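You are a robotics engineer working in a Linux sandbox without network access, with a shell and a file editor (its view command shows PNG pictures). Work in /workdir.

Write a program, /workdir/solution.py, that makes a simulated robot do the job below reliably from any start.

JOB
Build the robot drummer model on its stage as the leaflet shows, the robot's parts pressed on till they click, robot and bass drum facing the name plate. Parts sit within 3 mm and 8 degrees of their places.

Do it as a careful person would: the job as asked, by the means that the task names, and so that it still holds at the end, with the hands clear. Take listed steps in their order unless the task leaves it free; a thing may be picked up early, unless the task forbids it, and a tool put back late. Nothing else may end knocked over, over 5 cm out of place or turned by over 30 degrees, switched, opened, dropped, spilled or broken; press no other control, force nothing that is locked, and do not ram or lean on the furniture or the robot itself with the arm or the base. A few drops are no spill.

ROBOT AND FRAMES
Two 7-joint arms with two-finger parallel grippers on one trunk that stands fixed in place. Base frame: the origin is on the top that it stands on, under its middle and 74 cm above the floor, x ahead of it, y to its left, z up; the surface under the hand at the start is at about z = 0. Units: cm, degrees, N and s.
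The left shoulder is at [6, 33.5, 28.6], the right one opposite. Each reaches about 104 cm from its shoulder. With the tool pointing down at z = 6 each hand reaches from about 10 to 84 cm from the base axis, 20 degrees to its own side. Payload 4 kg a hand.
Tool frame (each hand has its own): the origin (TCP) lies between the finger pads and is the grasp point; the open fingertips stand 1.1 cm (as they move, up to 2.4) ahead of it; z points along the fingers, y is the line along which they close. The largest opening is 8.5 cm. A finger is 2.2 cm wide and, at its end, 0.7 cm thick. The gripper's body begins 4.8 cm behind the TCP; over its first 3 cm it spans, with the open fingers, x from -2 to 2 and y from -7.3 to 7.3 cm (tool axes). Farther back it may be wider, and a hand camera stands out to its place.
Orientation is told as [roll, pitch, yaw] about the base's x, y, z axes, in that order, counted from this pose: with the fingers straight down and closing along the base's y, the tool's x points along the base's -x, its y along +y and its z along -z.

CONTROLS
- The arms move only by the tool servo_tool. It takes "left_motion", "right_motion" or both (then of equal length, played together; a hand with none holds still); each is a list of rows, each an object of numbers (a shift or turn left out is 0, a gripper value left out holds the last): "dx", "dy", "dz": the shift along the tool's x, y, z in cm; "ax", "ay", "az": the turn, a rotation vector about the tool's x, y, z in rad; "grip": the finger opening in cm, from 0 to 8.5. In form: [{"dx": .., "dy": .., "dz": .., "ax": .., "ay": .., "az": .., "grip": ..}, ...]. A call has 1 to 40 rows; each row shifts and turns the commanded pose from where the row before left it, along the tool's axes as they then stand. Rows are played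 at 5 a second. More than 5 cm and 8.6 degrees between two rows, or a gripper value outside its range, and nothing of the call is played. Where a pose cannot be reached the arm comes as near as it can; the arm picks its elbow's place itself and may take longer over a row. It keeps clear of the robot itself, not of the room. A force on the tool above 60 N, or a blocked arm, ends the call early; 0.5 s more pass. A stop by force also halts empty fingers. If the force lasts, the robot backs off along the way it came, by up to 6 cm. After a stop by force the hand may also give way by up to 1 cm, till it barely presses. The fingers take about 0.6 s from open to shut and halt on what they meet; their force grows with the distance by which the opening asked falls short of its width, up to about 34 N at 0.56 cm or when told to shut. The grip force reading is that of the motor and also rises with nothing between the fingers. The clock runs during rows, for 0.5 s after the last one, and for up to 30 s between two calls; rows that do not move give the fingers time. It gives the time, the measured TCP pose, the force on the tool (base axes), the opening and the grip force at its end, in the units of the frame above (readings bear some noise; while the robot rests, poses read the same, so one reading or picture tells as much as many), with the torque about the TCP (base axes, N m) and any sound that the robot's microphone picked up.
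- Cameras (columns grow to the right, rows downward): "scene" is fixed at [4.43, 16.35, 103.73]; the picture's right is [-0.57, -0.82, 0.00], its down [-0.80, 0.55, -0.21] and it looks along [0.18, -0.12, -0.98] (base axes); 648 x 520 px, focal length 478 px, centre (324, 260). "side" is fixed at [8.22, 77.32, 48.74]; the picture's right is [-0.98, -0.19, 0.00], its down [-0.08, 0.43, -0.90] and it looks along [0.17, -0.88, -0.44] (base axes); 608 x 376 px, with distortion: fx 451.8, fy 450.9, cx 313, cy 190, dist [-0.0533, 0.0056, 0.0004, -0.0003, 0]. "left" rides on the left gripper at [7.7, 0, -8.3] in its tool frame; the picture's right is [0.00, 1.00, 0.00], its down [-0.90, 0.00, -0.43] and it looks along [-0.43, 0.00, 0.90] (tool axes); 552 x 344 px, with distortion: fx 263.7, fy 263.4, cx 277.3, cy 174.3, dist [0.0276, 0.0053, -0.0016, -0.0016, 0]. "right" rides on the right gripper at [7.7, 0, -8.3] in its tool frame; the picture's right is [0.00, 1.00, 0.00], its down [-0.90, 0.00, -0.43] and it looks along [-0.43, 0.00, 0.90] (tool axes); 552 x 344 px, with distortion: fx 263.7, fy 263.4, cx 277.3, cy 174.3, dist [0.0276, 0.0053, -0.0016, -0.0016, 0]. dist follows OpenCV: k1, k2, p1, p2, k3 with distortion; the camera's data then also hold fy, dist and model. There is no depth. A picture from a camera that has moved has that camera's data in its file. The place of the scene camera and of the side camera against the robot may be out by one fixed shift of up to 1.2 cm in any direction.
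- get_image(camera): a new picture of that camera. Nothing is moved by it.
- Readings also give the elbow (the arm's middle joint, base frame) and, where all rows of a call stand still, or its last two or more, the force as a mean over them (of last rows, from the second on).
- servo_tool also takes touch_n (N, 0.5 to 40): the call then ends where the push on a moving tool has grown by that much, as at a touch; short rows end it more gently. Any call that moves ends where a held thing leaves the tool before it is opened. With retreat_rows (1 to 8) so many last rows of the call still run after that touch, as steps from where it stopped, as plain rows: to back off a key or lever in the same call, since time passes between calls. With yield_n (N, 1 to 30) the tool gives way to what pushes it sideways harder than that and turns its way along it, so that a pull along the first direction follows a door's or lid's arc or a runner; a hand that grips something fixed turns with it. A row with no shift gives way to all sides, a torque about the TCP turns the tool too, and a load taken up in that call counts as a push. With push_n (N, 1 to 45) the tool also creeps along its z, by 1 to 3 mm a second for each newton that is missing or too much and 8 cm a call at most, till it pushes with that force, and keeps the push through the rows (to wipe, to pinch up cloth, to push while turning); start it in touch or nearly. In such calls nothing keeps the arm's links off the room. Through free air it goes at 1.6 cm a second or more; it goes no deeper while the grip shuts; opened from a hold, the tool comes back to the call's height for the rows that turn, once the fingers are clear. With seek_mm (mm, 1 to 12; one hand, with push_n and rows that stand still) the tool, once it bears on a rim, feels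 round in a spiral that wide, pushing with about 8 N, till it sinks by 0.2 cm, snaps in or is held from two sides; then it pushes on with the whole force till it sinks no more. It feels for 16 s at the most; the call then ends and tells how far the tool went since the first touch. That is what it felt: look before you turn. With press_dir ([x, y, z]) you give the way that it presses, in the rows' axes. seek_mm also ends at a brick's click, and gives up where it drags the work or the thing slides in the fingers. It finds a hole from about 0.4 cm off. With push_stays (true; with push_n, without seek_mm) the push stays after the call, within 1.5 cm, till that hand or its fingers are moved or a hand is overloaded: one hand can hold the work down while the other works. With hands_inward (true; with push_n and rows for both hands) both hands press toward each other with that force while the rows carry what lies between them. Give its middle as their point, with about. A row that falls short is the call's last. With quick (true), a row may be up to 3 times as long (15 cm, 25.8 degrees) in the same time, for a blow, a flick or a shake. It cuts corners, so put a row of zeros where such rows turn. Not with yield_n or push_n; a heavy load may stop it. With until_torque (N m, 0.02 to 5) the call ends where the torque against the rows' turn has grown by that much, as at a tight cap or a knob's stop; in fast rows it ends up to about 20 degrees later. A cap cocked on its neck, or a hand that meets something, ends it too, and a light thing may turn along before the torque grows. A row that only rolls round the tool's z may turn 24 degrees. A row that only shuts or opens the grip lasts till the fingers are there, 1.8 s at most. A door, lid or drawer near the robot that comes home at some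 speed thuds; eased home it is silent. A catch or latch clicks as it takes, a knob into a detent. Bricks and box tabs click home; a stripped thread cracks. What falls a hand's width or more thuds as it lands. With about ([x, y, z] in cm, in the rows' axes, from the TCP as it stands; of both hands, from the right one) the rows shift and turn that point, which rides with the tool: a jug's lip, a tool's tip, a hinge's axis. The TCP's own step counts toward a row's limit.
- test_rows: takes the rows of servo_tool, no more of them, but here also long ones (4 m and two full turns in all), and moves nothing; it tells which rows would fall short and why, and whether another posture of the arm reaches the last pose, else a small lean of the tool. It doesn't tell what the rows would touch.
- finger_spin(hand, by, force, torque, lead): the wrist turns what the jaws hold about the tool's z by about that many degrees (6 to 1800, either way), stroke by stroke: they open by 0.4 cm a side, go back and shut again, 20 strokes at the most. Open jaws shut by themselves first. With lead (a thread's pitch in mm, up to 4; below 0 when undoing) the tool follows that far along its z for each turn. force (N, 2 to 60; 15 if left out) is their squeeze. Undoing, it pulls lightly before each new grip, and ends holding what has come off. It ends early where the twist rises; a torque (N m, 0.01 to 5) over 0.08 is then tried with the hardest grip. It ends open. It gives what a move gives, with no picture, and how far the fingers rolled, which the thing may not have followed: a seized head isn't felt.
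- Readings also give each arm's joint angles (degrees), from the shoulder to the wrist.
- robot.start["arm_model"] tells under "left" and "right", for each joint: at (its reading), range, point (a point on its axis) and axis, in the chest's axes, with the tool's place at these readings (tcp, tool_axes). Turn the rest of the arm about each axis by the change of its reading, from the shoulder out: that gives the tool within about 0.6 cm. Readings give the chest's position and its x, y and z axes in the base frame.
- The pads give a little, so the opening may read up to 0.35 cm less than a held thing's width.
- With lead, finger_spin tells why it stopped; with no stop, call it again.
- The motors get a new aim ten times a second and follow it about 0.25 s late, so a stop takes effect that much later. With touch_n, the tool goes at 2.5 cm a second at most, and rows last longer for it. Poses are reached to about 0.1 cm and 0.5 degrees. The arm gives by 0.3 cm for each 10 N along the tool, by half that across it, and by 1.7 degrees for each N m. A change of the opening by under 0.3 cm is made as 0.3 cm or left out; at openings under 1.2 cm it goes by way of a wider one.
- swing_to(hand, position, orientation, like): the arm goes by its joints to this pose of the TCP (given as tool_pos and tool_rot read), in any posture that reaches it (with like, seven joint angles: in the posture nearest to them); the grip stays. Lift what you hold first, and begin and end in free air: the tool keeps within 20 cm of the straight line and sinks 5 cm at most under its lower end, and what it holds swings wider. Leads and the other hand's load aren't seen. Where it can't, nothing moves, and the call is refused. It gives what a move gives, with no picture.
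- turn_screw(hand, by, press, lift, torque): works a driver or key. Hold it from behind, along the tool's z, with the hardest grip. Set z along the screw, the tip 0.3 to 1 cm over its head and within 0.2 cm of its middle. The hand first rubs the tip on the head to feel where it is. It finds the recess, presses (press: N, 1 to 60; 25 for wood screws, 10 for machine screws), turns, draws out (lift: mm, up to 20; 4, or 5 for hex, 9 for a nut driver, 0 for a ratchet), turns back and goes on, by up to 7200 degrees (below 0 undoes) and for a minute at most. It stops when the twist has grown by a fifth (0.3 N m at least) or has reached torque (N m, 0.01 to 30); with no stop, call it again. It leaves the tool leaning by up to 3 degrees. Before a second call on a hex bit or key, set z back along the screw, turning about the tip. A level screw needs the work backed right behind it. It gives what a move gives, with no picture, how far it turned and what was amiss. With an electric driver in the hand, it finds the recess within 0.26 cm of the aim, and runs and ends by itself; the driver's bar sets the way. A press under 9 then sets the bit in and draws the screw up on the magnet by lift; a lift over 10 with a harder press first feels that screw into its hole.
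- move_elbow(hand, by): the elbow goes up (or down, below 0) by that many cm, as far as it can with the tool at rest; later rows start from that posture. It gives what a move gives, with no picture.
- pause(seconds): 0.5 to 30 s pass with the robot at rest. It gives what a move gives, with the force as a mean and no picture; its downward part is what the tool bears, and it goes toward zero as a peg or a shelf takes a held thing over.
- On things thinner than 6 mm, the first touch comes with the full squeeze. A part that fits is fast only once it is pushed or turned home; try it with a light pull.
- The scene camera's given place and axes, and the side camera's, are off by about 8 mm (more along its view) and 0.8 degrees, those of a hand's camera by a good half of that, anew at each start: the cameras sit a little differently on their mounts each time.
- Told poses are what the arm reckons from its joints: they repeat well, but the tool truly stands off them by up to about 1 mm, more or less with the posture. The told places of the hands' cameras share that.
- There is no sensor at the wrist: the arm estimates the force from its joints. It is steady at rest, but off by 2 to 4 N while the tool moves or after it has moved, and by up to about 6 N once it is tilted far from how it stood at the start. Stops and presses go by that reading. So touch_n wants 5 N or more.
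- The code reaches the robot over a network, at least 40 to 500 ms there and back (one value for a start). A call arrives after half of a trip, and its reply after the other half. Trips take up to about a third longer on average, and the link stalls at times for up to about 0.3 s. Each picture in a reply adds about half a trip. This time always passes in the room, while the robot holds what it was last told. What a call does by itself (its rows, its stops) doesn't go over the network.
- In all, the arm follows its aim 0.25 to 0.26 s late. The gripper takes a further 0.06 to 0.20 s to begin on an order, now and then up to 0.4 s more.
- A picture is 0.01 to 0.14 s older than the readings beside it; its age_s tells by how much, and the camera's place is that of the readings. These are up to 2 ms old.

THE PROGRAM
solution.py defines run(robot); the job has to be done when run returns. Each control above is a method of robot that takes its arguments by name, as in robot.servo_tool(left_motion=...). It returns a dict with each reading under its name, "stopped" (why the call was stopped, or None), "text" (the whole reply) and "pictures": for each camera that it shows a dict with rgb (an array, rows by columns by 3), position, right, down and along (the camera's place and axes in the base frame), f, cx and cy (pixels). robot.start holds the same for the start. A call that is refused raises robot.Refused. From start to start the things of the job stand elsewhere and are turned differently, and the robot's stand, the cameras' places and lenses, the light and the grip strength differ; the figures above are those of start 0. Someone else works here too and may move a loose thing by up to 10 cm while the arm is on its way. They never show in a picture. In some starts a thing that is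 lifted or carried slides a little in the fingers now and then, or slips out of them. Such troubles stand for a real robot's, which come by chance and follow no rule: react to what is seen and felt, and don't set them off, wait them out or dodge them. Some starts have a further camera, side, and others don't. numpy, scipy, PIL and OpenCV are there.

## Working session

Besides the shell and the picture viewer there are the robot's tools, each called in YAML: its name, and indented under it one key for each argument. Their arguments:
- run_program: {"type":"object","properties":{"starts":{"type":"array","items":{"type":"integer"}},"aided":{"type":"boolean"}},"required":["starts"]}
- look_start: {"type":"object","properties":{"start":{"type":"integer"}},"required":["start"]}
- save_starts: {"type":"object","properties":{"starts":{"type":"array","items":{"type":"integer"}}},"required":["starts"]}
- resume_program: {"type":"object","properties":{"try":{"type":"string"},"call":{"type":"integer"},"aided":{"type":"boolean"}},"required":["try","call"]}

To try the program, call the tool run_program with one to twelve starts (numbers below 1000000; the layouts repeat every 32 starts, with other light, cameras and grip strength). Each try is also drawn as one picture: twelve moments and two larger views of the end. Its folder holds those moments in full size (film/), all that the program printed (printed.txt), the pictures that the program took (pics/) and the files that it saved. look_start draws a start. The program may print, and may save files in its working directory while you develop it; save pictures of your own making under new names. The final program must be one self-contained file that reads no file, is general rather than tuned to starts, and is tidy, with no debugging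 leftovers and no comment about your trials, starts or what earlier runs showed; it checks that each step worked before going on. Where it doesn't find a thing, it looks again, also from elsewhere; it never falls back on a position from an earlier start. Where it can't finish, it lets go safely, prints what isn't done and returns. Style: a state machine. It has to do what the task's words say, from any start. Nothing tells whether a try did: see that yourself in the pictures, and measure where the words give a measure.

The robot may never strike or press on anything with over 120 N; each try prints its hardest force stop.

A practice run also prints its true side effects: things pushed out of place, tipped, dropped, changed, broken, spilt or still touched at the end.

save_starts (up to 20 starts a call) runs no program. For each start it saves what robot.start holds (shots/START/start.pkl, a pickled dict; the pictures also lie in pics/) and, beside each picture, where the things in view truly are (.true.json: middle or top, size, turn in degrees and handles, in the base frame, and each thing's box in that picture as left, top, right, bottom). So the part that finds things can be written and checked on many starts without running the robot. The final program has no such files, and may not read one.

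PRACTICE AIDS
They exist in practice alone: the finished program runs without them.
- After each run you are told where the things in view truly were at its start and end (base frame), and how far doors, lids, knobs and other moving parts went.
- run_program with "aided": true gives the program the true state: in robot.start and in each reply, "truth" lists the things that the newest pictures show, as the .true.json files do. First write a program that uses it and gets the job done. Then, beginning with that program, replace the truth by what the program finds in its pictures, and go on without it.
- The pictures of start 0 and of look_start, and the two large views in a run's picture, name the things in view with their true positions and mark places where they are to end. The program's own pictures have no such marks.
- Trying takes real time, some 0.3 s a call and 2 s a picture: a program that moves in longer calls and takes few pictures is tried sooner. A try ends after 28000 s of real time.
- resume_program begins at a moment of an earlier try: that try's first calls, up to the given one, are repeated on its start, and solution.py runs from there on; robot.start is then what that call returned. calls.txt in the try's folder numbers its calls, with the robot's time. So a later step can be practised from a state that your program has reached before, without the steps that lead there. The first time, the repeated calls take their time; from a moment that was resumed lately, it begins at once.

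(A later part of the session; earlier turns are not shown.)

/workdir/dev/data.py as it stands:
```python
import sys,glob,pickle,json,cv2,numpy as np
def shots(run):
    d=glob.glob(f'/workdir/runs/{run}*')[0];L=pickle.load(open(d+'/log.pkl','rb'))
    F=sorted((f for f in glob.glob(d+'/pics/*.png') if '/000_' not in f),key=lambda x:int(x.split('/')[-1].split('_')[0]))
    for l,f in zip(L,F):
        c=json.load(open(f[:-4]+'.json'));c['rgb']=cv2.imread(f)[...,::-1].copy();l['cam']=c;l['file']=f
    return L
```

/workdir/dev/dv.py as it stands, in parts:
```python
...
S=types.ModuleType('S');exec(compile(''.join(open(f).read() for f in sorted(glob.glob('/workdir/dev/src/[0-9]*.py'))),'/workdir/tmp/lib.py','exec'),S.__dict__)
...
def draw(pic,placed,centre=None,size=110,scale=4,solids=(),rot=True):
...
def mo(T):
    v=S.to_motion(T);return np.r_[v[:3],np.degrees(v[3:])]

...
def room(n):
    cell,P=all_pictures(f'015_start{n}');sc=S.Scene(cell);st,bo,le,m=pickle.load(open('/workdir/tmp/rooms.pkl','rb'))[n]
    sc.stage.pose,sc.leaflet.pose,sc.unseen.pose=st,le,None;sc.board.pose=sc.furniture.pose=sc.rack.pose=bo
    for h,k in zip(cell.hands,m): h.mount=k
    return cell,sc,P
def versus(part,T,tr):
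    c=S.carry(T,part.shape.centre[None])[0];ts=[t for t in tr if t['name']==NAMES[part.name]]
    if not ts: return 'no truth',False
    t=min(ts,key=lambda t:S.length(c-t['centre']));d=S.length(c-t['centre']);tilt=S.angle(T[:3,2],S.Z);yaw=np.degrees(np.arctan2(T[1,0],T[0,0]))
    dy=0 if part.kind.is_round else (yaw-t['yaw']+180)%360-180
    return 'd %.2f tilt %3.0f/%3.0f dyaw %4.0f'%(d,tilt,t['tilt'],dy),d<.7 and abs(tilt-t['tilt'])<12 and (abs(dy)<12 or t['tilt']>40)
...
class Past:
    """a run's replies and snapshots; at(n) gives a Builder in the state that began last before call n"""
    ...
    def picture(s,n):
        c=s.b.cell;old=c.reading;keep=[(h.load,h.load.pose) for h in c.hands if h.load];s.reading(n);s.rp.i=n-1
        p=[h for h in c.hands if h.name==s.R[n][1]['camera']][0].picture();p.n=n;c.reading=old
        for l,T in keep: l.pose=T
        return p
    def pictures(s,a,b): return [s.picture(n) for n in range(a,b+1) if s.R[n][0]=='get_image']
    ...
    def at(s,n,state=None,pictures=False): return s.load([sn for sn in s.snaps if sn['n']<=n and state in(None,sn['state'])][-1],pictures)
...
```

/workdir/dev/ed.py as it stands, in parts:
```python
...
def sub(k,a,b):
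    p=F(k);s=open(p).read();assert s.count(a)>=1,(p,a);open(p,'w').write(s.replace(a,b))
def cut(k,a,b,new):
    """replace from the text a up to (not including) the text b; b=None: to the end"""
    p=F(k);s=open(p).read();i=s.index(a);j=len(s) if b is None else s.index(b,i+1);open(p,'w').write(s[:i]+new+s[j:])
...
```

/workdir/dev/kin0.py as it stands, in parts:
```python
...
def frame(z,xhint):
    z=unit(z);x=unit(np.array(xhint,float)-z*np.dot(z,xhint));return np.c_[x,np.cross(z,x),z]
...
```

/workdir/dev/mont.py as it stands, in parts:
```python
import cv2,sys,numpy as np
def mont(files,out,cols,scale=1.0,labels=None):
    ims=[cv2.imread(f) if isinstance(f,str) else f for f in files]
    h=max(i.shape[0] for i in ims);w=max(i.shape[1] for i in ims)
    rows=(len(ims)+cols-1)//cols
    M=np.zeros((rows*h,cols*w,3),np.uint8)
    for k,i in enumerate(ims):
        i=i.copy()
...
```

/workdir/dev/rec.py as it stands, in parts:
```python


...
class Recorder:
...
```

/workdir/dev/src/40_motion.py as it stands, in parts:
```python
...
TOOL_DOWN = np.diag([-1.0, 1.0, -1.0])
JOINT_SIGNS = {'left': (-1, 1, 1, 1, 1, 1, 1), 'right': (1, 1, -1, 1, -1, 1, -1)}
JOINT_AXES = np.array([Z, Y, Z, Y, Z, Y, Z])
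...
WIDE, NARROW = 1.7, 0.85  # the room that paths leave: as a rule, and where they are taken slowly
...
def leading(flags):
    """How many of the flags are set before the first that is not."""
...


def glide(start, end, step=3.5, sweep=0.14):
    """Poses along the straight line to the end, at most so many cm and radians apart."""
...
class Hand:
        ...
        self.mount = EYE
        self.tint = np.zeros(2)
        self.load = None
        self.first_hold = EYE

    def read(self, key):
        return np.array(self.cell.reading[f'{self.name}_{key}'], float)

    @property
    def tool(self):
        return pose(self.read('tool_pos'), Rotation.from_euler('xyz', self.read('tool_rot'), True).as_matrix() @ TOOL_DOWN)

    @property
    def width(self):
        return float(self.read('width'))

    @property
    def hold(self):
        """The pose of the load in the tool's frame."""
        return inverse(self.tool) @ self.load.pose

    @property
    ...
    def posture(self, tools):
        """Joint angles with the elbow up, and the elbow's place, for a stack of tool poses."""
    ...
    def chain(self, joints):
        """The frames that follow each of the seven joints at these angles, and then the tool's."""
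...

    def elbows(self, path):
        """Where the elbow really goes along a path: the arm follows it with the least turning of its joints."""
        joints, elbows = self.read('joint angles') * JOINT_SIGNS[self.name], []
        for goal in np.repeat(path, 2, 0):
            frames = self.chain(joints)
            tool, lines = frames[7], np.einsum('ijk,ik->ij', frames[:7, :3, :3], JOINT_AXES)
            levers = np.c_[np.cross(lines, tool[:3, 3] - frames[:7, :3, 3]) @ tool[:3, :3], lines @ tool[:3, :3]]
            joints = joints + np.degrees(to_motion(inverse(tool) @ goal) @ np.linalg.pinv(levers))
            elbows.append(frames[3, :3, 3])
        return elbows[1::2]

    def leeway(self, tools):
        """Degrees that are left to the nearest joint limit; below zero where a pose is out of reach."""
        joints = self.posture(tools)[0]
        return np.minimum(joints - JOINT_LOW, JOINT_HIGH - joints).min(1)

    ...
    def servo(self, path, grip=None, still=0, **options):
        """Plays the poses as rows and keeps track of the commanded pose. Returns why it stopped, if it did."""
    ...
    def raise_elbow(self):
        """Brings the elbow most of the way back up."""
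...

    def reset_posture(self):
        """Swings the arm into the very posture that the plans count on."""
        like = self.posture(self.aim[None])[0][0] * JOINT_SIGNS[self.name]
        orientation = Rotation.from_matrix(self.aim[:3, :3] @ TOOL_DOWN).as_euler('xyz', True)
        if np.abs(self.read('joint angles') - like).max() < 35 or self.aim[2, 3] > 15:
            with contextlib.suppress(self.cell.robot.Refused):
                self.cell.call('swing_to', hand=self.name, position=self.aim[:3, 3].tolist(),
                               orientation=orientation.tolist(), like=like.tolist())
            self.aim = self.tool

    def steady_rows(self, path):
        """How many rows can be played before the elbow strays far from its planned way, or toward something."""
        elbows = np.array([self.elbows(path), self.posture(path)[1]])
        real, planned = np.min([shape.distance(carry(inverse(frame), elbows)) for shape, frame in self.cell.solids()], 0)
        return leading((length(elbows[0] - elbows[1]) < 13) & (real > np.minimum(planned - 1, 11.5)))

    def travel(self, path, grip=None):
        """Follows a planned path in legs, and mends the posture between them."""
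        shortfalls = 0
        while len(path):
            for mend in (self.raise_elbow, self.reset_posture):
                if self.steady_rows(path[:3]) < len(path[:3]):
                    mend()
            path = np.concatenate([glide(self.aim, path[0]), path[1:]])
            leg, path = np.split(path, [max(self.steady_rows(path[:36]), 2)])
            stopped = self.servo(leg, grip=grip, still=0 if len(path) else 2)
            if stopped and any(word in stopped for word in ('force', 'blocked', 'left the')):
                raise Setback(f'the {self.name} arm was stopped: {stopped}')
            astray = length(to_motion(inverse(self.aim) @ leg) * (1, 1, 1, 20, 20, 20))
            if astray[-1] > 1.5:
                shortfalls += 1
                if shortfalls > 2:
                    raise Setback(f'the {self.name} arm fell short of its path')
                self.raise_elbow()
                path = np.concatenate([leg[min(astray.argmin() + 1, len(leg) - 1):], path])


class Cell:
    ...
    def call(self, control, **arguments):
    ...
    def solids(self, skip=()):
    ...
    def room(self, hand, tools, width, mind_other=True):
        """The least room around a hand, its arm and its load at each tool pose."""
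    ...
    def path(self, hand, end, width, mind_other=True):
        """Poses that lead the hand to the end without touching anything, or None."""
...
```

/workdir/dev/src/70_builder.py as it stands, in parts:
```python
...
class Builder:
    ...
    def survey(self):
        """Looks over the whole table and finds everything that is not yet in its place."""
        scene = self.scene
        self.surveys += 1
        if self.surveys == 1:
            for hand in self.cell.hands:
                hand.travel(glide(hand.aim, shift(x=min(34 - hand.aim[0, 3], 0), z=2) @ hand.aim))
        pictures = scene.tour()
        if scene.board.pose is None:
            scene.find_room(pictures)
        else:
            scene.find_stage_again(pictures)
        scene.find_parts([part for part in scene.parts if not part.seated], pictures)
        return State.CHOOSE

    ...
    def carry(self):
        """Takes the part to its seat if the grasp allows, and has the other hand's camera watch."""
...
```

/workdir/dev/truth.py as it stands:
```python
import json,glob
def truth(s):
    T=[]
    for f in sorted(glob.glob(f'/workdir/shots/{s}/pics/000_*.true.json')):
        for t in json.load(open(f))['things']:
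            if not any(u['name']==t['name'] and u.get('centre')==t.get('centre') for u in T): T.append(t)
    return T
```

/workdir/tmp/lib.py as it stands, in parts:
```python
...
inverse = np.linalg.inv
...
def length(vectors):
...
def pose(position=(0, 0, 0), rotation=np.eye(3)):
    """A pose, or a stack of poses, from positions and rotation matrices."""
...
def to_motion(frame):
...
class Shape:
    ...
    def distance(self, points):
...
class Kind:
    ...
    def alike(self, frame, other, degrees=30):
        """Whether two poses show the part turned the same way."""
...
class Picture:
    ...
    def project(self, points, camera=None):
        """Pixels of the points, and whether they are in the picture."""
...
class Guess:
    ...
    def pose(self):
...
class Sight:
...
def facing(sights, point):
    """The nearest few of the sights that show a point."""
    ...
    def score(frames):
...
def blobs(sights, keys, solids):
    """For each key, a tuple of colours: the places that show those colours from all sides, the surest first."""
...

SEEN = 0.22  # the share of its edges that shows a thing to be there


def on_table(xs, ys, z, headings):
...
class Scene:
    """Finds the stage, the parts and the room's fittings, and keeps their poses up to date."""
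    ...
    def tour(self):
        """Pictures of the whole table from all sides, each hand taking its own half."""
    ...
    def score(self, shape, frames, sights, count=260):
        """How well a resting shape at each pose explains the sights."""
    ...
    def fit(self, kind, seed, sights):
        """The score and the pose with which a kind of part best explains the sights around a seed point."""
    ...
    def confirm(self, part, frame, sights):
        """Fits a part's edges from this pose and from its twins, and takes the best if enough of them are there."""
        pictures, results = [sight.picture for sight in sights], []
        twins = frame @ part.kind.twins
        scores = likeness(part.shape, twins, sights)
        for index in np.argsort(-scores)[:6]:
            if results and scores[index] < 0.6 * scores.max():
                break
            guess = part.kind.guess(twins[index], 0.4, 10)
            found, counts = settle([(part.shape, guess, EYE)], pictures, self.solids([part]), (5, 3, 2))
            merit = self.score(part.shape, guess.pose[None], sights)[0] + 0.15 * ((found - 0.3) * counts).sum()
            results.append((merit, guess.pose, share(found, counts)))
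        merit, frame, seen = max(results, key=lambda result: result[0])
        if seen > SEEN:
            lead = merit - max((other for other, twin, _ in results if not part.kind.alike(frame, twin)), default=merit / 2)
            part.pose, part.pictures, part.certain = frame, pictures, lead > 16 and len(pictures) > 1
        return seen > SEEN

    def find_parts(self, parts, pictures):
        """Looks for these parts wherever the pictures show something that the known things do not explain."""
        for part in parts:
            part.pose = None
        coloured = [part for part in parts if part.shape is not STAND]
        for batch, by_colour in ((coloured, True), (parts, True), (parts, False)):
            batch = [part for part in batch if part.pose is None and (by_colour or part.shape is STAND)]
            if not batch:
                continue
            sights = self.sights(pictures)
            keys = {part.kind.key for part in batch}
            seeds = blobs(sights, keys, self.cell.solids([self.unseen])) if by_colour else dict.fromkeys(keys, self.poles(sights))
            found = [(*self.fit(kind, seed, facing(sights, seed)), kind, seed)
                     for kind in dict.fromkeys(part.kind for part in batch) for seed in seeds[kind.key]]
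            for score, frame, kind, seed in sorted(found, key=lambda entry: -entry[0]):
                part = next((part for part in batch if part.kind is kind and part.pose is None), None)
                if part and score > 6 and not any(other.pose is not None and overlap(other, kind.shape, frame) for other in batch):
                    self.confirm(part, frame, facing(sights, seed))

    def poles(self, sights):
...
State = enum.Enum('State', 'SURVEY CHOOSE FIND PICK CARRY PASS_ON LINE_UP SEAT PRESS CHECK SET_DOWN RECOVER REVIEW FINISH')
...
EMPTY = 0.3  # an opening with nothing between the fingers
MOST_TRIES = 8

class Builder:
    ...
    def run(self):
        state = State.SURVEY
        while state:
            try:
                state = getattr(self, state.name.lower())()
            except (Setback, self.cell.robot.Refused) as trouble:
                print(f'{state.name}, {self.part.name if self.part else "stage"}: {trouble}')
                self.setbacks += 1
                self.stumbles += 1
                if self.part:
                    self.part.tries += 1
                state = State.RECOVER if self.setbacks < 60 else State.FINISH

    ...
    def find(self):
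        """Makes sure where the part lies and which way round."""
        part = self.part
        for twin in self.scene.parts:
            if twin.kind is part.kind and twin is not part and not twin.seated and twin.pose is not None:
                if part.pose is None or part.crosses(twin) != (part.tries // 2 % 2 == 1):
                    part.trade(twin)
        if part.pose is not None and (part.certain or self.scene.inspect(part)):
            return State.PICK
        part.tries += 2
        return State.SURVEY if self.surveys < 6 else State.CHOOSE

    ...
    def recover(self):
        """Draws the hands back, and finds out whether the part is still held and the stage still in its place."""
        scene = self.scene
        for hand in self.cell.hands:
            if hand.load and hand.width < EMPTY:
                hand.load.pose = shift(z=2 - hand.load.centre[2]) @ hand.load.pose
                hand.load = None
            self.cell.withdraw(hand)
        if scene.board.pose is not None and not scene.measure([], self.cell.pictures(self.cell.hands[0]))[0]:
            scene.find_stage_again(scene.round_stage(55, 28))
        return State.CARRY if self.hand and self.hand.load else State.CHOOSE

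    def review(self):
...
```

```bash
cd /workdir && cat dev/ed.py && cat > tmp/e.py <<'E'
from ed import *
cut(40,'    def elbows(self, path):','    def leeway(self, tools):','''    def forecast(self, path):
        """The joint angles that the arm really takes along a path, which it follows with the least turning."""
        joints, course = self.joints, []
        for goal in np.repeat(path, 2, 0):
            frames = self.chain(joints)
            tool, lines = frames[7], np.einsum('ijk,ik->ij', frames[:7, :3, :3], JOINT_AXES)
            levers = np.c_[np.cross(lines, tool[:3, 3] - frames[:7, :3, 3]) @ tool[:3, :3], lines @ tool[:3, :3]]
            joints = joints + np.degrees(to_motion(inverse(tool) @ goal) @ np.linalg.pinv(levers))
            course.append(joints)
        return np.array(course[1::2])

''')
sub(40,'''    @property
    def hold(self):''','''    @property
    def joints(self):
        return self.read('joint angles') * JOINT_SIGNS[self.name]

    @property
    def hold(self):''')
cut(40,'    def reset_posture(self):','            path = np.concatenate([glide(self.aim, path[0]), path[1:]])','''    def reset_posture(self):
        """Swings the arm into the posture that the plans count on, if the hand has room to sway. Returns whether it did."""
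        planned = self.posture(self.aim[None])[0][0]
        if self.cell.room(self, self.chain(np.linspace(self.joints, planned, 13))[-1], self.width).min() < NARROW:
            return False
        orientation = Rotation.from_matrix(self.aim[:3, :3] @ TOOL_DOWN).as_euler('xyz', True)
        try:
            self.cell.call('swing_to', hand=self.name, position=self.aim[:3, 3].tolist(),
                           orientation=orientation.tolist(), like=(planned * JOINT_SIGNS[self.name]).tolist())
        except self.cell.robot.Refused:
            return False
        self.aim = self.tool
        return True

    def steady_rows(self, path):
        """How many rows can be played before the arm strays far from its planned postures, or toward something."""
        courses = np.array([self.forecast(path), self.posture(path)[0]])
        elbows, wrists = self.chain(courses.reshape(-1, 7))[[3, 5], :, :3, 3]
        forearms = np.linspace(elbows, wrists, 5)[:3].reshape(3, 2, -1, 3)
        real, planned = np.min([shape.distance(carry(inverse(frame), forearms)) for shape, frame in self.cell.solids()], (0, 1))
        in_range = (np.abs(courses[0] - courses[1]) < 40) & (np.abs(courses[0]) < 171)
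        return leading(in_range.all(1) & (length(forearms[0, 0] - forearms[0, 1]) < 13) & (real > np.minimum(planned - 1, 11.5)))

    def travel(self, path, grip=None):
        """Follows a planned path in legs, and mends the posture between them."""
        shortfalls = 0
        while len(path):
            if self.steady_rows(path[:3]) < len(path[:3]) and not self.reset_posture():
                self.raise_elbow()
''')
cut(70,'''        if self.surveys == 1:''','''        pictures = scene.tour()''','''        if self.surveys == 1:
            for hand in self.cell.hands:
                hand.servo(glide(hand.aim, pose((36, 20 * hand.side, 21), TOOL_DOWN)))
            for hand in self.cell.hands:
                hand.raise_elbow()
                hand.reset_posture()
''')
E
dev/py tmp/e.py && sed -n '/def travel/,/^class Cell/p' dev/src/40_motion.py && cat dev/build.sh && sed -n '/def survey/,/def choose/p' dev/src/70_builder.py
```

```text
import re,glob
def F(k): return glob.glob(f'/workdir/dev/src/{k}_*.py')[0]
def sub(k,a,b):
    p=F(k);s=open(p).read();assert s.count(a)>=1,(p,a);open(p,'w').write(s.replace(a,b))
def cut(k,a,b,new):
    """replace from the text a up to (not including) the text b; b=None: to the end"""
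    p=F(k);s=open(p).read();i=s.index(a);j=len(s) if b is None else s.index(b,i+1);open(p,'w').write(s[:i]+new+s[j:])
def add(k,new): open(F(k),'a').write(new)
    def travel(self, path, grip=None):
        """Follows a planned path in legs, and mends the posture between them."""
        shortfalls = 0
        while len(path):
            if self.steady_rows(path[:3]) < len(path[:3]) and not self.reset_posture():
                self.raise_elbow()
            path = np.concatenate([glide(self.aim, path[0]), path[1:]])
            leg, path = np.split(path, [max(self.steady_rows(path[:36]), 2)])
            stopped = self.servo(leg, grip=grip, still=0 if len(path) else 2)
            if stopped and any(word in stopped for word in ('force', 'blocked', 'left the')):
                raise Setback(f'the {self.name} arm was stopped: {stopped}')
            astray = length(to_motion(inverse(self.aim) @ leg) * (1, 1, 1, 20, 20, 20))
            if astray[-1] > 1.5:
                shortfalls += 1
                if shortfalls > 2:
                    raise Setback(f'the {self.name} arm fell short of its path')
                self.raise_elbow()
                path = np.concatenate([leg[min(astray.argmin() + 1, len(leg) - 1):], path])


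class Cell:
#!/bin/bash
# usage: build.sh [extra files]
cd /workdir; cat dev/src/[0-9]*.py "$@" > solution.py
    def survey(self):
        """Looks over the whole table and finds everything that is not yet in its place."""
        scene = self.scene
        self.surveys += 1
        if self.surveys == 1:
            for hand in self.cell.hands:
                hand.servo(glide(hand.aim, pose((36, 20 * hand.side, 21), TOOL_DOWN)))
            for hand in self.cell.hands:
                hand.raise_elbow()
                hand.reset_posture()
        pictures = scene.tour()
        if scene.board.pose is None:
            scene.find_room(pictures)
        else:
            scene.find_stage_again(pictures)
        scene.find_parts([part for part in scene.parts if not part.seated], pictures)
        return State.CHOOSE

    def choose(self):
```

```bash
cd /workdir && grep -n "cymbal" runs/022_start21/log.txt | grep -v "stand" | head -40; grep -n -A12 "PICK small cymbal" runs/022_start21/log.txt | head -60
```

```text
229: 901 #556 FIND large cymbal right
230: 901 #556 PICK large cymbal right
232: 901 #556 RECOVER large cymbal right
234: 904 #559 FIND large cymbal right
235: 904 #559 PICK large cymbal right
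237: 904 #559 RECOVER large cymbal right
239: 904 #561 FIND large cymbal right
240: 904 #561 PICK large cymbal right
242: 904 #561 RECOVER large cymbal right
244: 904 #563 FIND large cymbal right
245: 904 #563 PICK large cymbal right
247: 904 #563 RECOVER large cymbal right
249: 904 #565 FIND large cymbal right
250: 904 #565 PICK large cymbal right
252: 904 #565 RECOVER large cymbal right
254: 904 #567 FIND large cymbal right
255: 904 #567 PICK large cymbal right
257: 904 #567 RECOVER large cymbal right
259: 904 #569 FIND large cymbal right
260: 904 #569 PICK large cymbal right
262: 904 #569 RECOVER large cymbal right
264: 904 #571 FIND large cymbal right
265: 904 #571 PICK large cymbal right
267: 904 #571 RECOVER large cymbal right
269: 904 #573 FIND small cymbal right
270: 904 #573 PICK small cymbal right
273: 934 #580 RECOVER small cymbal right
275: 935 #583 FIND small cymbal right
276: 952 #588    confirm small cymbal True 0.28 False [ 21.     2.94   1.8  -26.78  13.62 -39.38]
277: 961 #591    confirm small cymbal True 0.29 False [ 20.99   3.04   1.57 -23.38  11.95 -39.63]
278: 972 #598    confirm small cymbal True 0.33 False [ 20.88   3.03   1.58 -22.21   7.57 -39.  ]
279: 977 #600    confirm small cymbal True 0.34 False [ 20.88   3.08   1.6  -23.2    7.25 -38.83]
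280: 977 #600 PICK small cymbal right
283: 987 #606 RECOVER small cymbal right
285: 989 #609 FIND small cymbal right
286: 999 #613    confirm small cymbal True 0.31 False [ 20.94   3.15   1.79 -28.14   8.04 -38.39]
287:1005 #615    confirm small cymbal True 0.30 False [ 20.82   3.2    1.58 -25.73   6.5  -38.33]
288:1009 #617    confirm small cymbal True 0.34 False [ 20.77   3.16   1.63 -22.08   3.41 -38.04]
289:1015 #619    confirm small cymbal True 0.36 False [ 20.78   3.14   1.58 -20.13   2.48 -38.  ]
290:1015 #619 PICK small cymbal right
211: 840 #527 PICK small cymbal's stand left
212- 857 #531    refine True 0.28 [ 0.   -0.01 -0.01  0.05 -0.16 -0.  ]
213- 863 #534    grip right at [ 52.69 -24.88  -0.01] g [0.29 0.05 6.61] [-0.25 -0.04 -0.97] w 1.20/1.20 tilt 15
214- 865 #535 CARRY small cymbal's stand right
215- 865 #536    load False 0.11 [-0. -0.  0.  0. -0.  0.]
216- 886 #541    watch [16.67 16.49  9.69] own [ 0.18 -4.81 20.03]
217- 886 #541 LINE_UP small cymbal's stand right
218- 886 #543    load True 0.23 [-0.05 -0.13  0.11  0.51  0.48  0.08]
219- 886 #543    measure 2 [0.6  0.27] stage [-0.05  0.02  0.02] [ 0.08 -0.14  3.51 -0.27 -0.06  0.  ]
220- 890 #547    load True 0.28 [-0.05 -0.06  0.06  0.06  0.28 -0.06]
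221- 890 #547    measure 2 [0.61 0.3 ] stage [-0.01  0.   -0.03] [ 0.03 -0.02  1.33 -0.14  0.08 -0.  ]
222- 890 #547 SEAT small cymbal's stand right
223- 895 #549    stop right row 13 ( [ 32.13 -17.     9.03] [ 0.3 -1.8  1.4] h 0.04
--
270: 904 #573 PICK small cymbal right
271- 926 #576    refine True 0.23 [-0.13  0.02 -0.08  2.83 -0.78 -0.01]
272- 934 #580   !! the fingers did not close on it
273- 934 #580 RECOVER small cymbal right
274- 935 #583    measure 2 [0.64] stage [-0.03  0.1   0.06]
275- 935 #583 FIND small cymbal right
276- 952 #588    confirm small cymbal True 0.28 False [ 21.     2.94   1.8  -26.78  13.62 -39.38]
277- 961 #591    confirm small cymbal True 0.29 False [ 20.99   3.04   1.57 -23.38  11.95 -39.63]
278- 972 #598    confirm small cymbal True 0.33 False [ 20.88   3.03   1.58 -22.21   7.57 -39.  ]
279- 977 #600    confirm small cymbal True 0.34 False [ 20.88   3.08   1.6  -23.2    7.25 -38.83]
280: 977 #600 PICK small cymbal right
281- 980 #602    refine True 0.32 [-0.06  0.    0.13 -3.53 -0.26  0.01]
282- 987 #606   !! the fingers did not close on it
283- 987 #606 RECOVER small cymbal right
284- 989 #609    measure 2 [0.8] stage [ 0.04 -0.01 -0.13]
285- 989 #609 FIND small cymbal right
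286- 999 #613    confirm small cymbal True 0.31 False [ 20.94   3.15   1.79 -28.14   8.04 -38.39]
287-1005 #615    confirm small cymbal True 0.30 False [ 20.82   3.2    1.58 -25.73   6.5  -38.33]
288-1009 #617    confirm small cymbal True 0.34 False [ 20.77   3.16   1.63 -22.08   3.41 -38.04]
289-1015 #619    confirm small cymbal True 0.36 False [ 20.78   3.14   1.58 -20.13   2.48 -38.  ]
290:1015 #619 PICK small cymbal right
291-1021 #621    refine True 0.25 [-0.03 -0.01  0.08 -3.35 -0.28  0.  ]
292-1028 #625   !! the fingers did not close on it
293-1028 #625 RECOVER small cymbal right
294-1030 #628    measure 2 [0.7] stage [-0.02  0.03  0.09]
295-1030 #628 FIND small cymbal right
296-1047 #633    confirm small cymbal True 0.27 False [ 20.72   3.13   1.75 -28.83   5.15 -37.84]
297-1057 #636    confirm small cymbal True 0.33 False [ 20.68   3.21   1.6  -28.15   4.69 -37.8 ]
298-1062 #639    confirm small cymbal True 0.34 False [ 20.66   3.14   1.59 -23.47   2.94 -37.79]
299-1068 #641    confirm small cymbal True 0.34 False [ 20.71   3.13   1.56 -20.97   1.81 -37.73]
300:1068 #641 PICK small cymbal right
301-1072 #643    refine True 0.32 [-0.04 -0.02  0.04 -0.92  0.5  -0.  ]
302-1080 #647   !! the fingers did not close on it
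303-1080 #647 RECOVER small cymbal right
304-1081 #650    measure 2 [0.64] stage [-0.05 -0.03  0.04]
305-1081 #650 FIND small cymbal right
306-1092 #654    confirm small cymbal True 0.27 False [ 20.77   3.17   1.71 -22.44   3.54 -37.95]
307-1098 #656    confirm small cymbal True 0.32 False [ 20.71   3.22   1.61 -21.19   1.82 -37.72]
308-1102 #658    confirm small cymbal True 0.35 False [ 20.7    3.2    1.64 -21.19   0.5  -37.48]
309-1108 #660    confirm small cymbal True 0.36 False [ 20.69   3.19   1.6  -20.2    0.14 -37.46]
310:1108 #660 PICK small cymbal right
311-1116 #662    refine True 0.25 [-0.11 -0.01 -0.08  2.49 -1.24  0.  ]
312-1123 #666   !! the fingers did not close on it
313-1123 #666 RECOVER small cymbal right
314-1125 #669    measure 2 [0.52] stage [-0.02  0.04  0.2 ]
315-1125 #669 FIND small cymbal right
```

```bash
cd /workdir && cat > tmp/k.py <<'E'
from dv import *
p=Past('022_start21');b=p.at(42,'CHOOSE');sc=b.scene
P=p.pictures(0,42)
for q in sc.parts: print(q.name,mo(q.pose),q.certain)
cy=sc.parts[-2:]
old=[c.pose for c in cy]
for c in cy: c.pose=None
sights=sc.sights(P)
seeds=S.blobs(sights,{(S.YELLOW,)},b.cell.solids([sc.unseen]))[(S.YELLOW,)]
for s in seeds:
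    for c in cy:
        for rep in range(2):
            sco,fr=sc.fit(c.kind,s,S.facing(sights,s));print(s,c.name,'%.1f'%sco,mo(fr))
ims=[]
for pt in ((17.1,-15,1.3),(20.2,2.3,1.5)):
  for s in S.facing(sights,np.array(pt))[:5]:
    ims.append(draw(s.picture,[(c.shape,o) for c,o in zip(cy,old)],centre=s.picture.project(np.array([pt]))[0][0],size=100,scale=3))
mont(ims,'/workdir/tmp/a.png',5)
E
dev/py tmp/k.py
```

```text
legs [ 44.9  -40.53   0.9   -0.05   0.22 -89.78] True
torso [ 43.9  -32.04   0.97  -0.35  -0.22 -90.02] False
right arm [ 23.26 -27.49   1.66 -58.32 -76.72 -62.09] True
left arm [ 16.99 -36.84   0.72 -87.88 -54.6  -92.94] False
head [ 28.39 -41.59   0.86  -0.22   0.01 -90.12] False
snare drum [  7.99   8.59  -0.07  -0.67   0.61 -68.14] True
floor tom [43.4  24.95  0.87 -0.13 -0.57 13.54] True
bass drum [ 42.89  12.41   0.95  -0.51  -0.81 -89.89] True
large tom [ 19.16  26.76   0.8   -0.28   0.27 -10.27] True
small tom [ 24.57  -8.02   0.85   0.08   1.18 -31.42] True
large cymbal's stand [ 33.42   9.46   0.84  -0.    -0.15 -41.12] True
small cymbal's stand [ 52.68 -24.88  -0.    -0.28   0.02  81.88] True
large cymbal [  20.35    2.26    0.91   -0.71   -0.3  -174.06] True
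small cymbal [ 21.28   2.9    1.96 -29.2   18.05 -39.77] True
[21.4  2.4  2.3] large cymbal 256.6 [  20.43    2.27    1.     -8.51   -2.33 -154.98]
[21.4  2.4  2.3] large cymbal 261.2 [ 20.34   2.25   0.95   4.81  -1.39 177.3 ]
[21.4  2.4  2.3] small cymbal 153.1 [ 21.33   2.7    1.87  37.63  25.01 164.39]
[21.4  2.4  2.3] small cymbal 151.3 [ 21.41   2.55   1.96  28.66  25.09 137.93]
[ 17.2 -15.    0.5] large cymbal 45.1 [ 17.91 -14.88   1.92 -91.46 112.81  -5.64]
[ 17.2 -15.    0.5] large cymbal 51.5 [ 17.82 -14.68   1.   -16.26 -24.92 114.07]
[ 17.2 -15.    0.5] small cymbal 83.2 [ 17.42 -15.1    0.45  -0.23  -9.46   4.22]
[ 17.2 -15.    0.5] small cymbal 83.4 [ 17.52 -15.12   0.58   4.1   -9.29 -36.48]
[18.4  3.   1.1] large cymbal 192.7 [  20.31    2.23    0.84   -2.37   -0.34 -132.92]
[18.4  3.   1.1] large cymbal 191.6 [ 20.3    2.33   0.8   -0.77  -1.15 171.1 ]
[18.4  3.   1.1] small cymbal 120.5 [ 21.12   3.03   1.87 -23.77  19.64 -42.02]
[18.4  3.   1.1] small cymbal 120.1 [ 21.11   2.85   1.69 -24.68  15.96 -39.36]
[ 55.  -12.    2.9] large cymbal 4.7 [ 53.57 -12.61   3.76  40.36  40.67  61.49]
[ 55.  -12.    2.9] large cymbal 3.2 [ 53.42 -12.66   4.03  70.91 -11.14 154.14]
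[ 55.  -12.    2.9] small cymbal 8.3 [ 54.12 -12.17   3.2   -8.67  61.04 -42.87]
[ 55.  -12.    2.9] small cymbal 8.7 [ 54.17 -12.06   3.28  56.39  33.93  76.32]
[ 55.6 -19.2   2.9] large cymbal -1.7 [  53.6   -19.21    3.72  -55.75   21.59 -115.84]
[ 55.6 -19.2   2.9] large cymbal -2.3 [ 53.5  -19.13   3.46  43.64  39.43  81.89]
[ 55.6 -19.2   2.9] small cymbal 0.5 [ 54.25 -19.25   2.85 -16.66  61.94  -9.48]
[ 55.6 -19.2   2.9] small cymbal 0.2 [  54.66  -18.46    3.59  -84.91    4.38 -122.85]
[56.8  7.8  6.5] large cymbal 0.2 [  56.55    7.99   11.08  -40.07    4.12 -164.76]
[56.8  7.8  6.5] large cymbal -8.2 [  55.15    9.8     8.36 -122.4   -89.64   25.57]
[56.8  7.8  6.5] small cymbal -7.1 [  55.76    8.3     7.77 -122.01  -94.88   22.93]
[56.8  7.8  6.5] small cymbal -7.0 [ 55.78   8.07   7.61 155.01 -67.68 -54.64]
[56.8 -1.8  6.5] large cymbal -13.9 [  55.11   -2.05    8.04 -112.38 -104.09   25.46]
[56.8 -1.8  6.5] large cymbal -11.3 [  54.69   -3.58    6.93  -36.8    10.77 -135.5 ]
[56.8 -1.8  6.5] small cymbal -5.9 [ 55.75  -3.09   7.03 163.27 -21.26 -56.83]
[56.8 -1.8  6.5] small cymbal -5.1 [  55.62   -3.17    7.08 -149.87  -54.82   53.2 ]
[57.4  3.   8.3] large cymbal -2.3 [  56.27    3.22   10.35  -61.17 -136.42   21.85]
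[57.4  3.   8.3] large cymbal -3.4 [  56.27    3.25   10.22  -95.8  -122.69   28.  ]
[57.4  3.   8.3] small cymbal -4.2 [  56.09    1.93    8.13  -39.03    4.21 -144.9 ]
[57.4  3.   8.3] small cymbal -3.3 [  56.06    2.06    7.98  -41.38    9.3  -144.26]
[ 50.8 -14.4   8.3] large cymbal 6.7 [ 53.5  -12.59   3.8   42.8   36.46  63.4 ]
[ 50.8 -14.4   8.3] large cymbal 5.2 [ 53.39 -12.83   4.02  -3.64  49.37 -27.58]
[ 50.8 -14.4   8.3] small cymbal -0.9 [ 54.29 -13.3    3.94  30.97  14.84  65.39]
[ 50.8 -14.4   8.3] small cymbal 8.3 [ 54.13 -12.14   3.25  61.28  21.42  86.99]
```

```bash
cd /workdir && ls -d runs/015_* | tr '\n' ' '; cat > tmp/e.py <<'E'
from ed import *
sub(50,'''                    self.confirm(part, frame, facing(sights, seed))
''','''                    updated = self.sights([sight.picture for sight in facing(sights, seed)])
                    if self.score(kind.shape, frame[None], updated)[0] > score / 2:
                        self.confirm(part, frame, updated)
''')
E
dev/py tmp/e.py; cat > tmp/k.py <<'E'
from dv import *
for n in map(int,sys.argv[1:]):
    cell,sc,P=room(n);t=time.process_time()
    tr={}
    for p in P:
        for x in p.truth or []: tr[(x['name'],tuple(np.round(x['centre'])))]=x
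    old=S.Scene.confirm;M={}
    def conf(s,part,frame,sights):
        r=old(s,part,frame,sights)
        if r: M[part.name]=s.score(part.shape,part.pose[None],sights)[0]
        return r
    S.Scene.confirm=conf
    sc.find_parts(sc.parts,P);S.Scene.confirm=old
    print(n,'%.0fs'%(time.process_time()-t),[int(M.get(p.name,-99)) for p in sc.parts],[(p.name,p.certain,versus(p,p.pose,list(tr.values()))[0]) if p.pose is not None else (p.name,None) for p in sc.parts if p.pose is None or not versus(p,p.pose,list(tr.values()))[1]],flush=True)
E
ls runs | grep 015 | sed 's/015_start//' | tr '\n' ' '
```

```text
runs/015_start0 runs/015_start1 runs/015_start11 runs/015_start15 runs/015_start21 runs/015_start23 runs/015_start25 runs/015_start27 runs/015_start3 runs/015_start4 runs/015_start6 runs/015_start7 0 1 11 15 21 23 25 27 3 4 6 7 
```

```bash
cd /workdir && (dev/py tmp/k.py 0 1 11 15 21 23 > tmp/o1.txt 2>&1 & sleep 2; dev/py tmp/k.py 25 27 3 4 6 7 > tmp/o2.txt 2>&1; wait); cat tmp/o1.txt tmp/o2.txt
```

```text
0 24s [131, 163, 59, 34, 66, 214, 180, 246, 131, 72, 78, 43, 87, 80] [('legs', True, 'no truth'), ('torso', True, 'no truth'), ('right arm', True, 'no truth'), ('left arm', np.False_, 'no truth'), ('head', np.False_, 'no truth'), ('snare drum', True, 'no truth'), ('floor tom', True, 'no truth'), ('bass drum', True, 'no truth'), ('large tom', True, 'no truth'), ('small tom', True, 'no truth'), ("large cymbal's stand", True, 'no truth'), ("small cymbal's stand", True, 'no truth'), ('large cymbal', True, 'no truth'), ('small cymbal', True, 'no truth')]
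1 23s [123, 126, 59, 45, 54, 161, 181, 253, 129, 120, 99, 57, 112, 172] [('legs', True, 'no truth'), ('torso', np.False_, 'no truth'), ('right arm', True, 'no truth'), ('left arm', np.False_, 'no truth'), ('head', np.False_, 'no truth'), ('snare drum', True, 'no truth'), ('floor tom', True, 'no truth'), ('bass drum', True, 'no truth'), ('large tom', True, 'no truth'), ('small tom', True, 'no truth'), ("large cymbal's stand", True, 'no truth'), ("small cymbal's stand", True, 'no truth'), ('large cymbal', True, 'no truth'), ('small cymbal', True, 'no truth')]
Traceback (most recent call last):
  File "/workdir/tmp/k.py", line 3, in <module>
    cell,sc,P=room(n);t=time.process_time()
              ~~~~^^^
  File "/workdir/dev/dv.py", line 162, in room
    cell,P=all_pictures(f'015_start{n}');sc=S.Scene(cell);st,bo,le,m=pickle.load(open('/workdir/tmp/rooms.pkl','rb'))[n]
                                                                     ~~~~~~~~~~~~~~~~~~~~~~~~~~~~~~~~~~~~~~~~~~~~~~~~^^^
KeyError: 11
25 24s [170, 191, 82, 45, 85, 60, 130, 258, 130, 113, 84, 51, 102, 136] [('legs', True, 'no truth'), ('torso', True, 'no truth'), ('right arm', True, 'no truth'), ('left arm', np.False_, 'no truth'), ('head', np.False_, 'no truth'), ('snare drum', True, 'no truth'), ('floor tom', True, 'no truth'), ('bass drum', True, 'no truth'), ('large tom', True, 'no truth'), ('small tom', True, 'no truth'), ("large cymbal's stand", True, 'no truth'), ("small cymbal's stand", True, 'no truth'), ('large cymbal', True, 'no truth'), ('small cymbal', True, 'no truth')]
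27 22s [132, 176, 82, 62, 75, 206, 176, 259, 70, 76, 79, 35, 146, 167] [('legs', True, 'no truth'), ('torso', True, 'no truth'), ('right arm', True, 'no truth'), ('left arm', True, 'no truth'), ('head', np.False_, 'no truth'), ('snare drum', True, 'no truth'), ('floor tom', True, 'no truth'), ('bass drum', True, 'no truth'), ('large tom', True, 'no truth'), ('small tom', True, 'no truth'), ("large cymbal's stand", True, 'no truth'), ("small cymbal's stand", True, 'no truth'), ('large cymbal', True, 'no truth'), ('small cymbal', True, 'no truth')]
3 22s [177, 189, 78, 45, 120, 161, 126, 258, 118, 83, 89, 33, 72, 117] [('legs', True, 'no truth'), ('torso', True, 'no truth'), ('right arm', True, 'no truth'), ('left arm', True, 'no truth'), ('head', True, 'no truth'), ('snare drum', True, 'no truth'), ('floor tom', True, 'no truth'), ('bass drum', True, 'no truth'), ('large tom', True, 'no truth'), ('small tom', True, 'no truth'), ("large cymbal's stand", True, 'no truth'), ("small cymbal's stand", True, 'no truth'), ('large cymbal', True, 'no truth'), ('small cymbal', True, 'no truth')]
4 22s [164, 175, 72, 48, 52, 164, 118, 265, 47, 25, 82, 80, 50, 85] [('legs', True, 'no truth'), ('torso', True, 'no truth'), ('right arm', True, 'no truth'), ('left arm', np.False_, 'no truth'), ('head', np.False_, 'no truth'), ('snare drum', True, 'no truth'), ('floor tom', True, 'no truth'), ('bass drum', True, 'no truth'), ('large tom', True, 'no truth'), ('small tom', True, 'no truth'), ("large cymbal's stand", True, 'no truth'), ("small cymbal's stand", True, 'no truth'), ('large cymbal', True, 'no truth'), ('small cymbal', True, 'no truth')]
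6 21s [124, 182, 76, 43, 43, 88, 165, 269, 122, 22, 41, 40, 185, 71] [('legs', True, 'no truth'), ('torso', np.False_, 'no truth'), ('right arm', True, 'no truth'), ('left arm', True, 'no truth'), ('head', np.False_, 'no truth'), ('snare drum', True, 'no truth'), ('floor tom', True, 'no truth'), ('bass drum', True, 'no truth'), ('large tom', True, 'no truth'), ('small tom', np.False_, 'no truth'), ("large cymbal's stand", True, 'no truth'), ("small cymbal's stand", True, 'no truth'), ('large cymbal', True, 'no truth'), ('small cymbal', True, 'no truth')]
7 23s [130, 134, 86, 45, 86, 67, 180, 269, 126, 122, 62, 50, 225, 183] [('legs', True, 'no truth'), ('torso', np.False_, 'no truth'), ('right arm', True, 'no truth'), ('left arm', np.False_, 'no truth'), ('head', np.False_, 'no truth'), ('snare drum', True, 'no truth'), ('floor tom', True, 'no truth'), ('bass drum', True, 'no truth'), ('large tom', True, 'no truth'), ('small tom', True, 'no truth'), ("large cymbal's stand", True, 'no truth'), ("small cymbal's stand", True, 'no truth'), ('large cymbal', True, 'no truth'), ('small cymbal', True, 'no truth')]
```

```bash
cd /workdir && ls shots/21/pics shots/21 | head -20; cat > tmp/e.py <<'E'
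from ed import *
cut(50,"        merit, frame, seen = max(results, key=lambda result: result[0])\n        if seen > SEEN:\n            lead","    def find_parts",'''        merit, frame, seen = max(results, key=lambda result: result[0])
        is_there = seen > SEEN and merit > LIKELY
        if is_there:
            lead = merit - max((other for other, twin, _ in results if not part.kind.alike(frame, twin)), default=merit / 2)
            part.pose, part.pictures, part.certain = frame, pictures, lead > 16 and len(pictures) > 1
        return is_there

''')
sub(50,"score > 6 and","score > LIKELY and")
sub(50,"SEEN = 0.22  # the share of its edges that shows a thing to be there\n","SEEN = 0.22  # the share of its edges that shows a thing to be there\nLIKELY = 6  # the least score with which a part counts as found\n")
sub(70,"MOST_TRIES = 8","MOST_TRIES = 12")
sub(70,"self.setbacks < 60","self.setbacks < 80")
sub(70,'''        return State.CARRY if self.hand and self.hand.load else State.CHOOSE
''','''        if self.hand and self.hand.load:
            return State.CARRY
        return State.SURVEY if self.part and self.part.tries % 4 == 3 else State.CHOOSE
''')
sub(70,"self.surveys < 6","self.surveys < 9")
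E
dev/py tmp/e.py; cat > tmp/k2.py <<'E'
from dv import *
p=Past('022_start21');b=p.at(42,'CHOOSE');sc=b.scene
P=p.pictures(0,42)
sc.find_parts(sc.parts,P)
for q in sc.parts: print(q.name,mo(q.pose),q.certain)
b=p.at(583,'FIND');part=b.part;P=p.pictures(584,600)
for k in (2,3,5):
    si=sc.sights(P[:k],[part]);print(k,sc.score(part.shape,part.pose[None],si),sc.confirm(part,part.pose,si))
E
dev/py tmp/k2.py
```

```text
shots/21:
pics
start.pkl

shots/21/pics:
000_left.json
000_left.png
000_left.true.json
000_right.json
000_right.png
000_right.true.json
000_scene.json
000_scene.png
000_scene.true.json
000_side.json
000_side.png
000_side.true.json
legs [ 44.9  -40.54   0.9   -0.08   0.21 -89.81] True
torso [ 43.9  -32.04   0.97  -0.34  -0.23 -90.01] False
right arm [ 23.26 -27.49   1.65 -58.38 -76.69 -62.03] True
left arm [ 17.   -36.84   0.74 -88.96 -54.93 -92.  ] False
head [ 28.39 -41.59   0.86  -0.2    0.02 -90.13] False
snare drum [ 8.    8.58 -0.05  0.35  0.85 73.42] True
floor tom [43.41 24.96  0.87 -0.23 -0.56 42.24] True
bass drum [ 42.89  12.41   0.94  -0.52  -0.82 -89.89] True
large tom [ 19.15  26.76   0.79   0.71   0.39 176.89] True
small tom [ 24.57  -8.     0.85   0.35   1.46 -35.84] True
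large cymbal's stand [ 33.42   9.46   0.85   0.01  -0.13 -33.38] True
small cymbal's stand [  52.68  -24.89    0.     -0.04   -0.3  -109.63] True
large cymbal [  20.34    2.26    0.91   -0.61   -0.01 -134.8 ] True
small cymbal [ 17.43 -15.07   0.43   3.78 -13.68 -27.84] True
2 [-10.47] False
3 [-15.65] False
5 [-16.3] False
```

```bash
cd /workdir && python3 dev/lint.py | grep -v "unused local" | head -30; dev/build.sh dev/rec.py dev/log.py; du -sh runs; df -h /workdir | tail -1
```

```text
unused globals []
long [727, 778, 1405, 1414, 1591, 1615, 1632, 1917, 1920, 1935, 1941, 1963, 1964, 1966, 1967, 1968, 1969, 1970, 1972]
1.8G	runs
/dev/vda        252G  3.4G   78G   5% /
```

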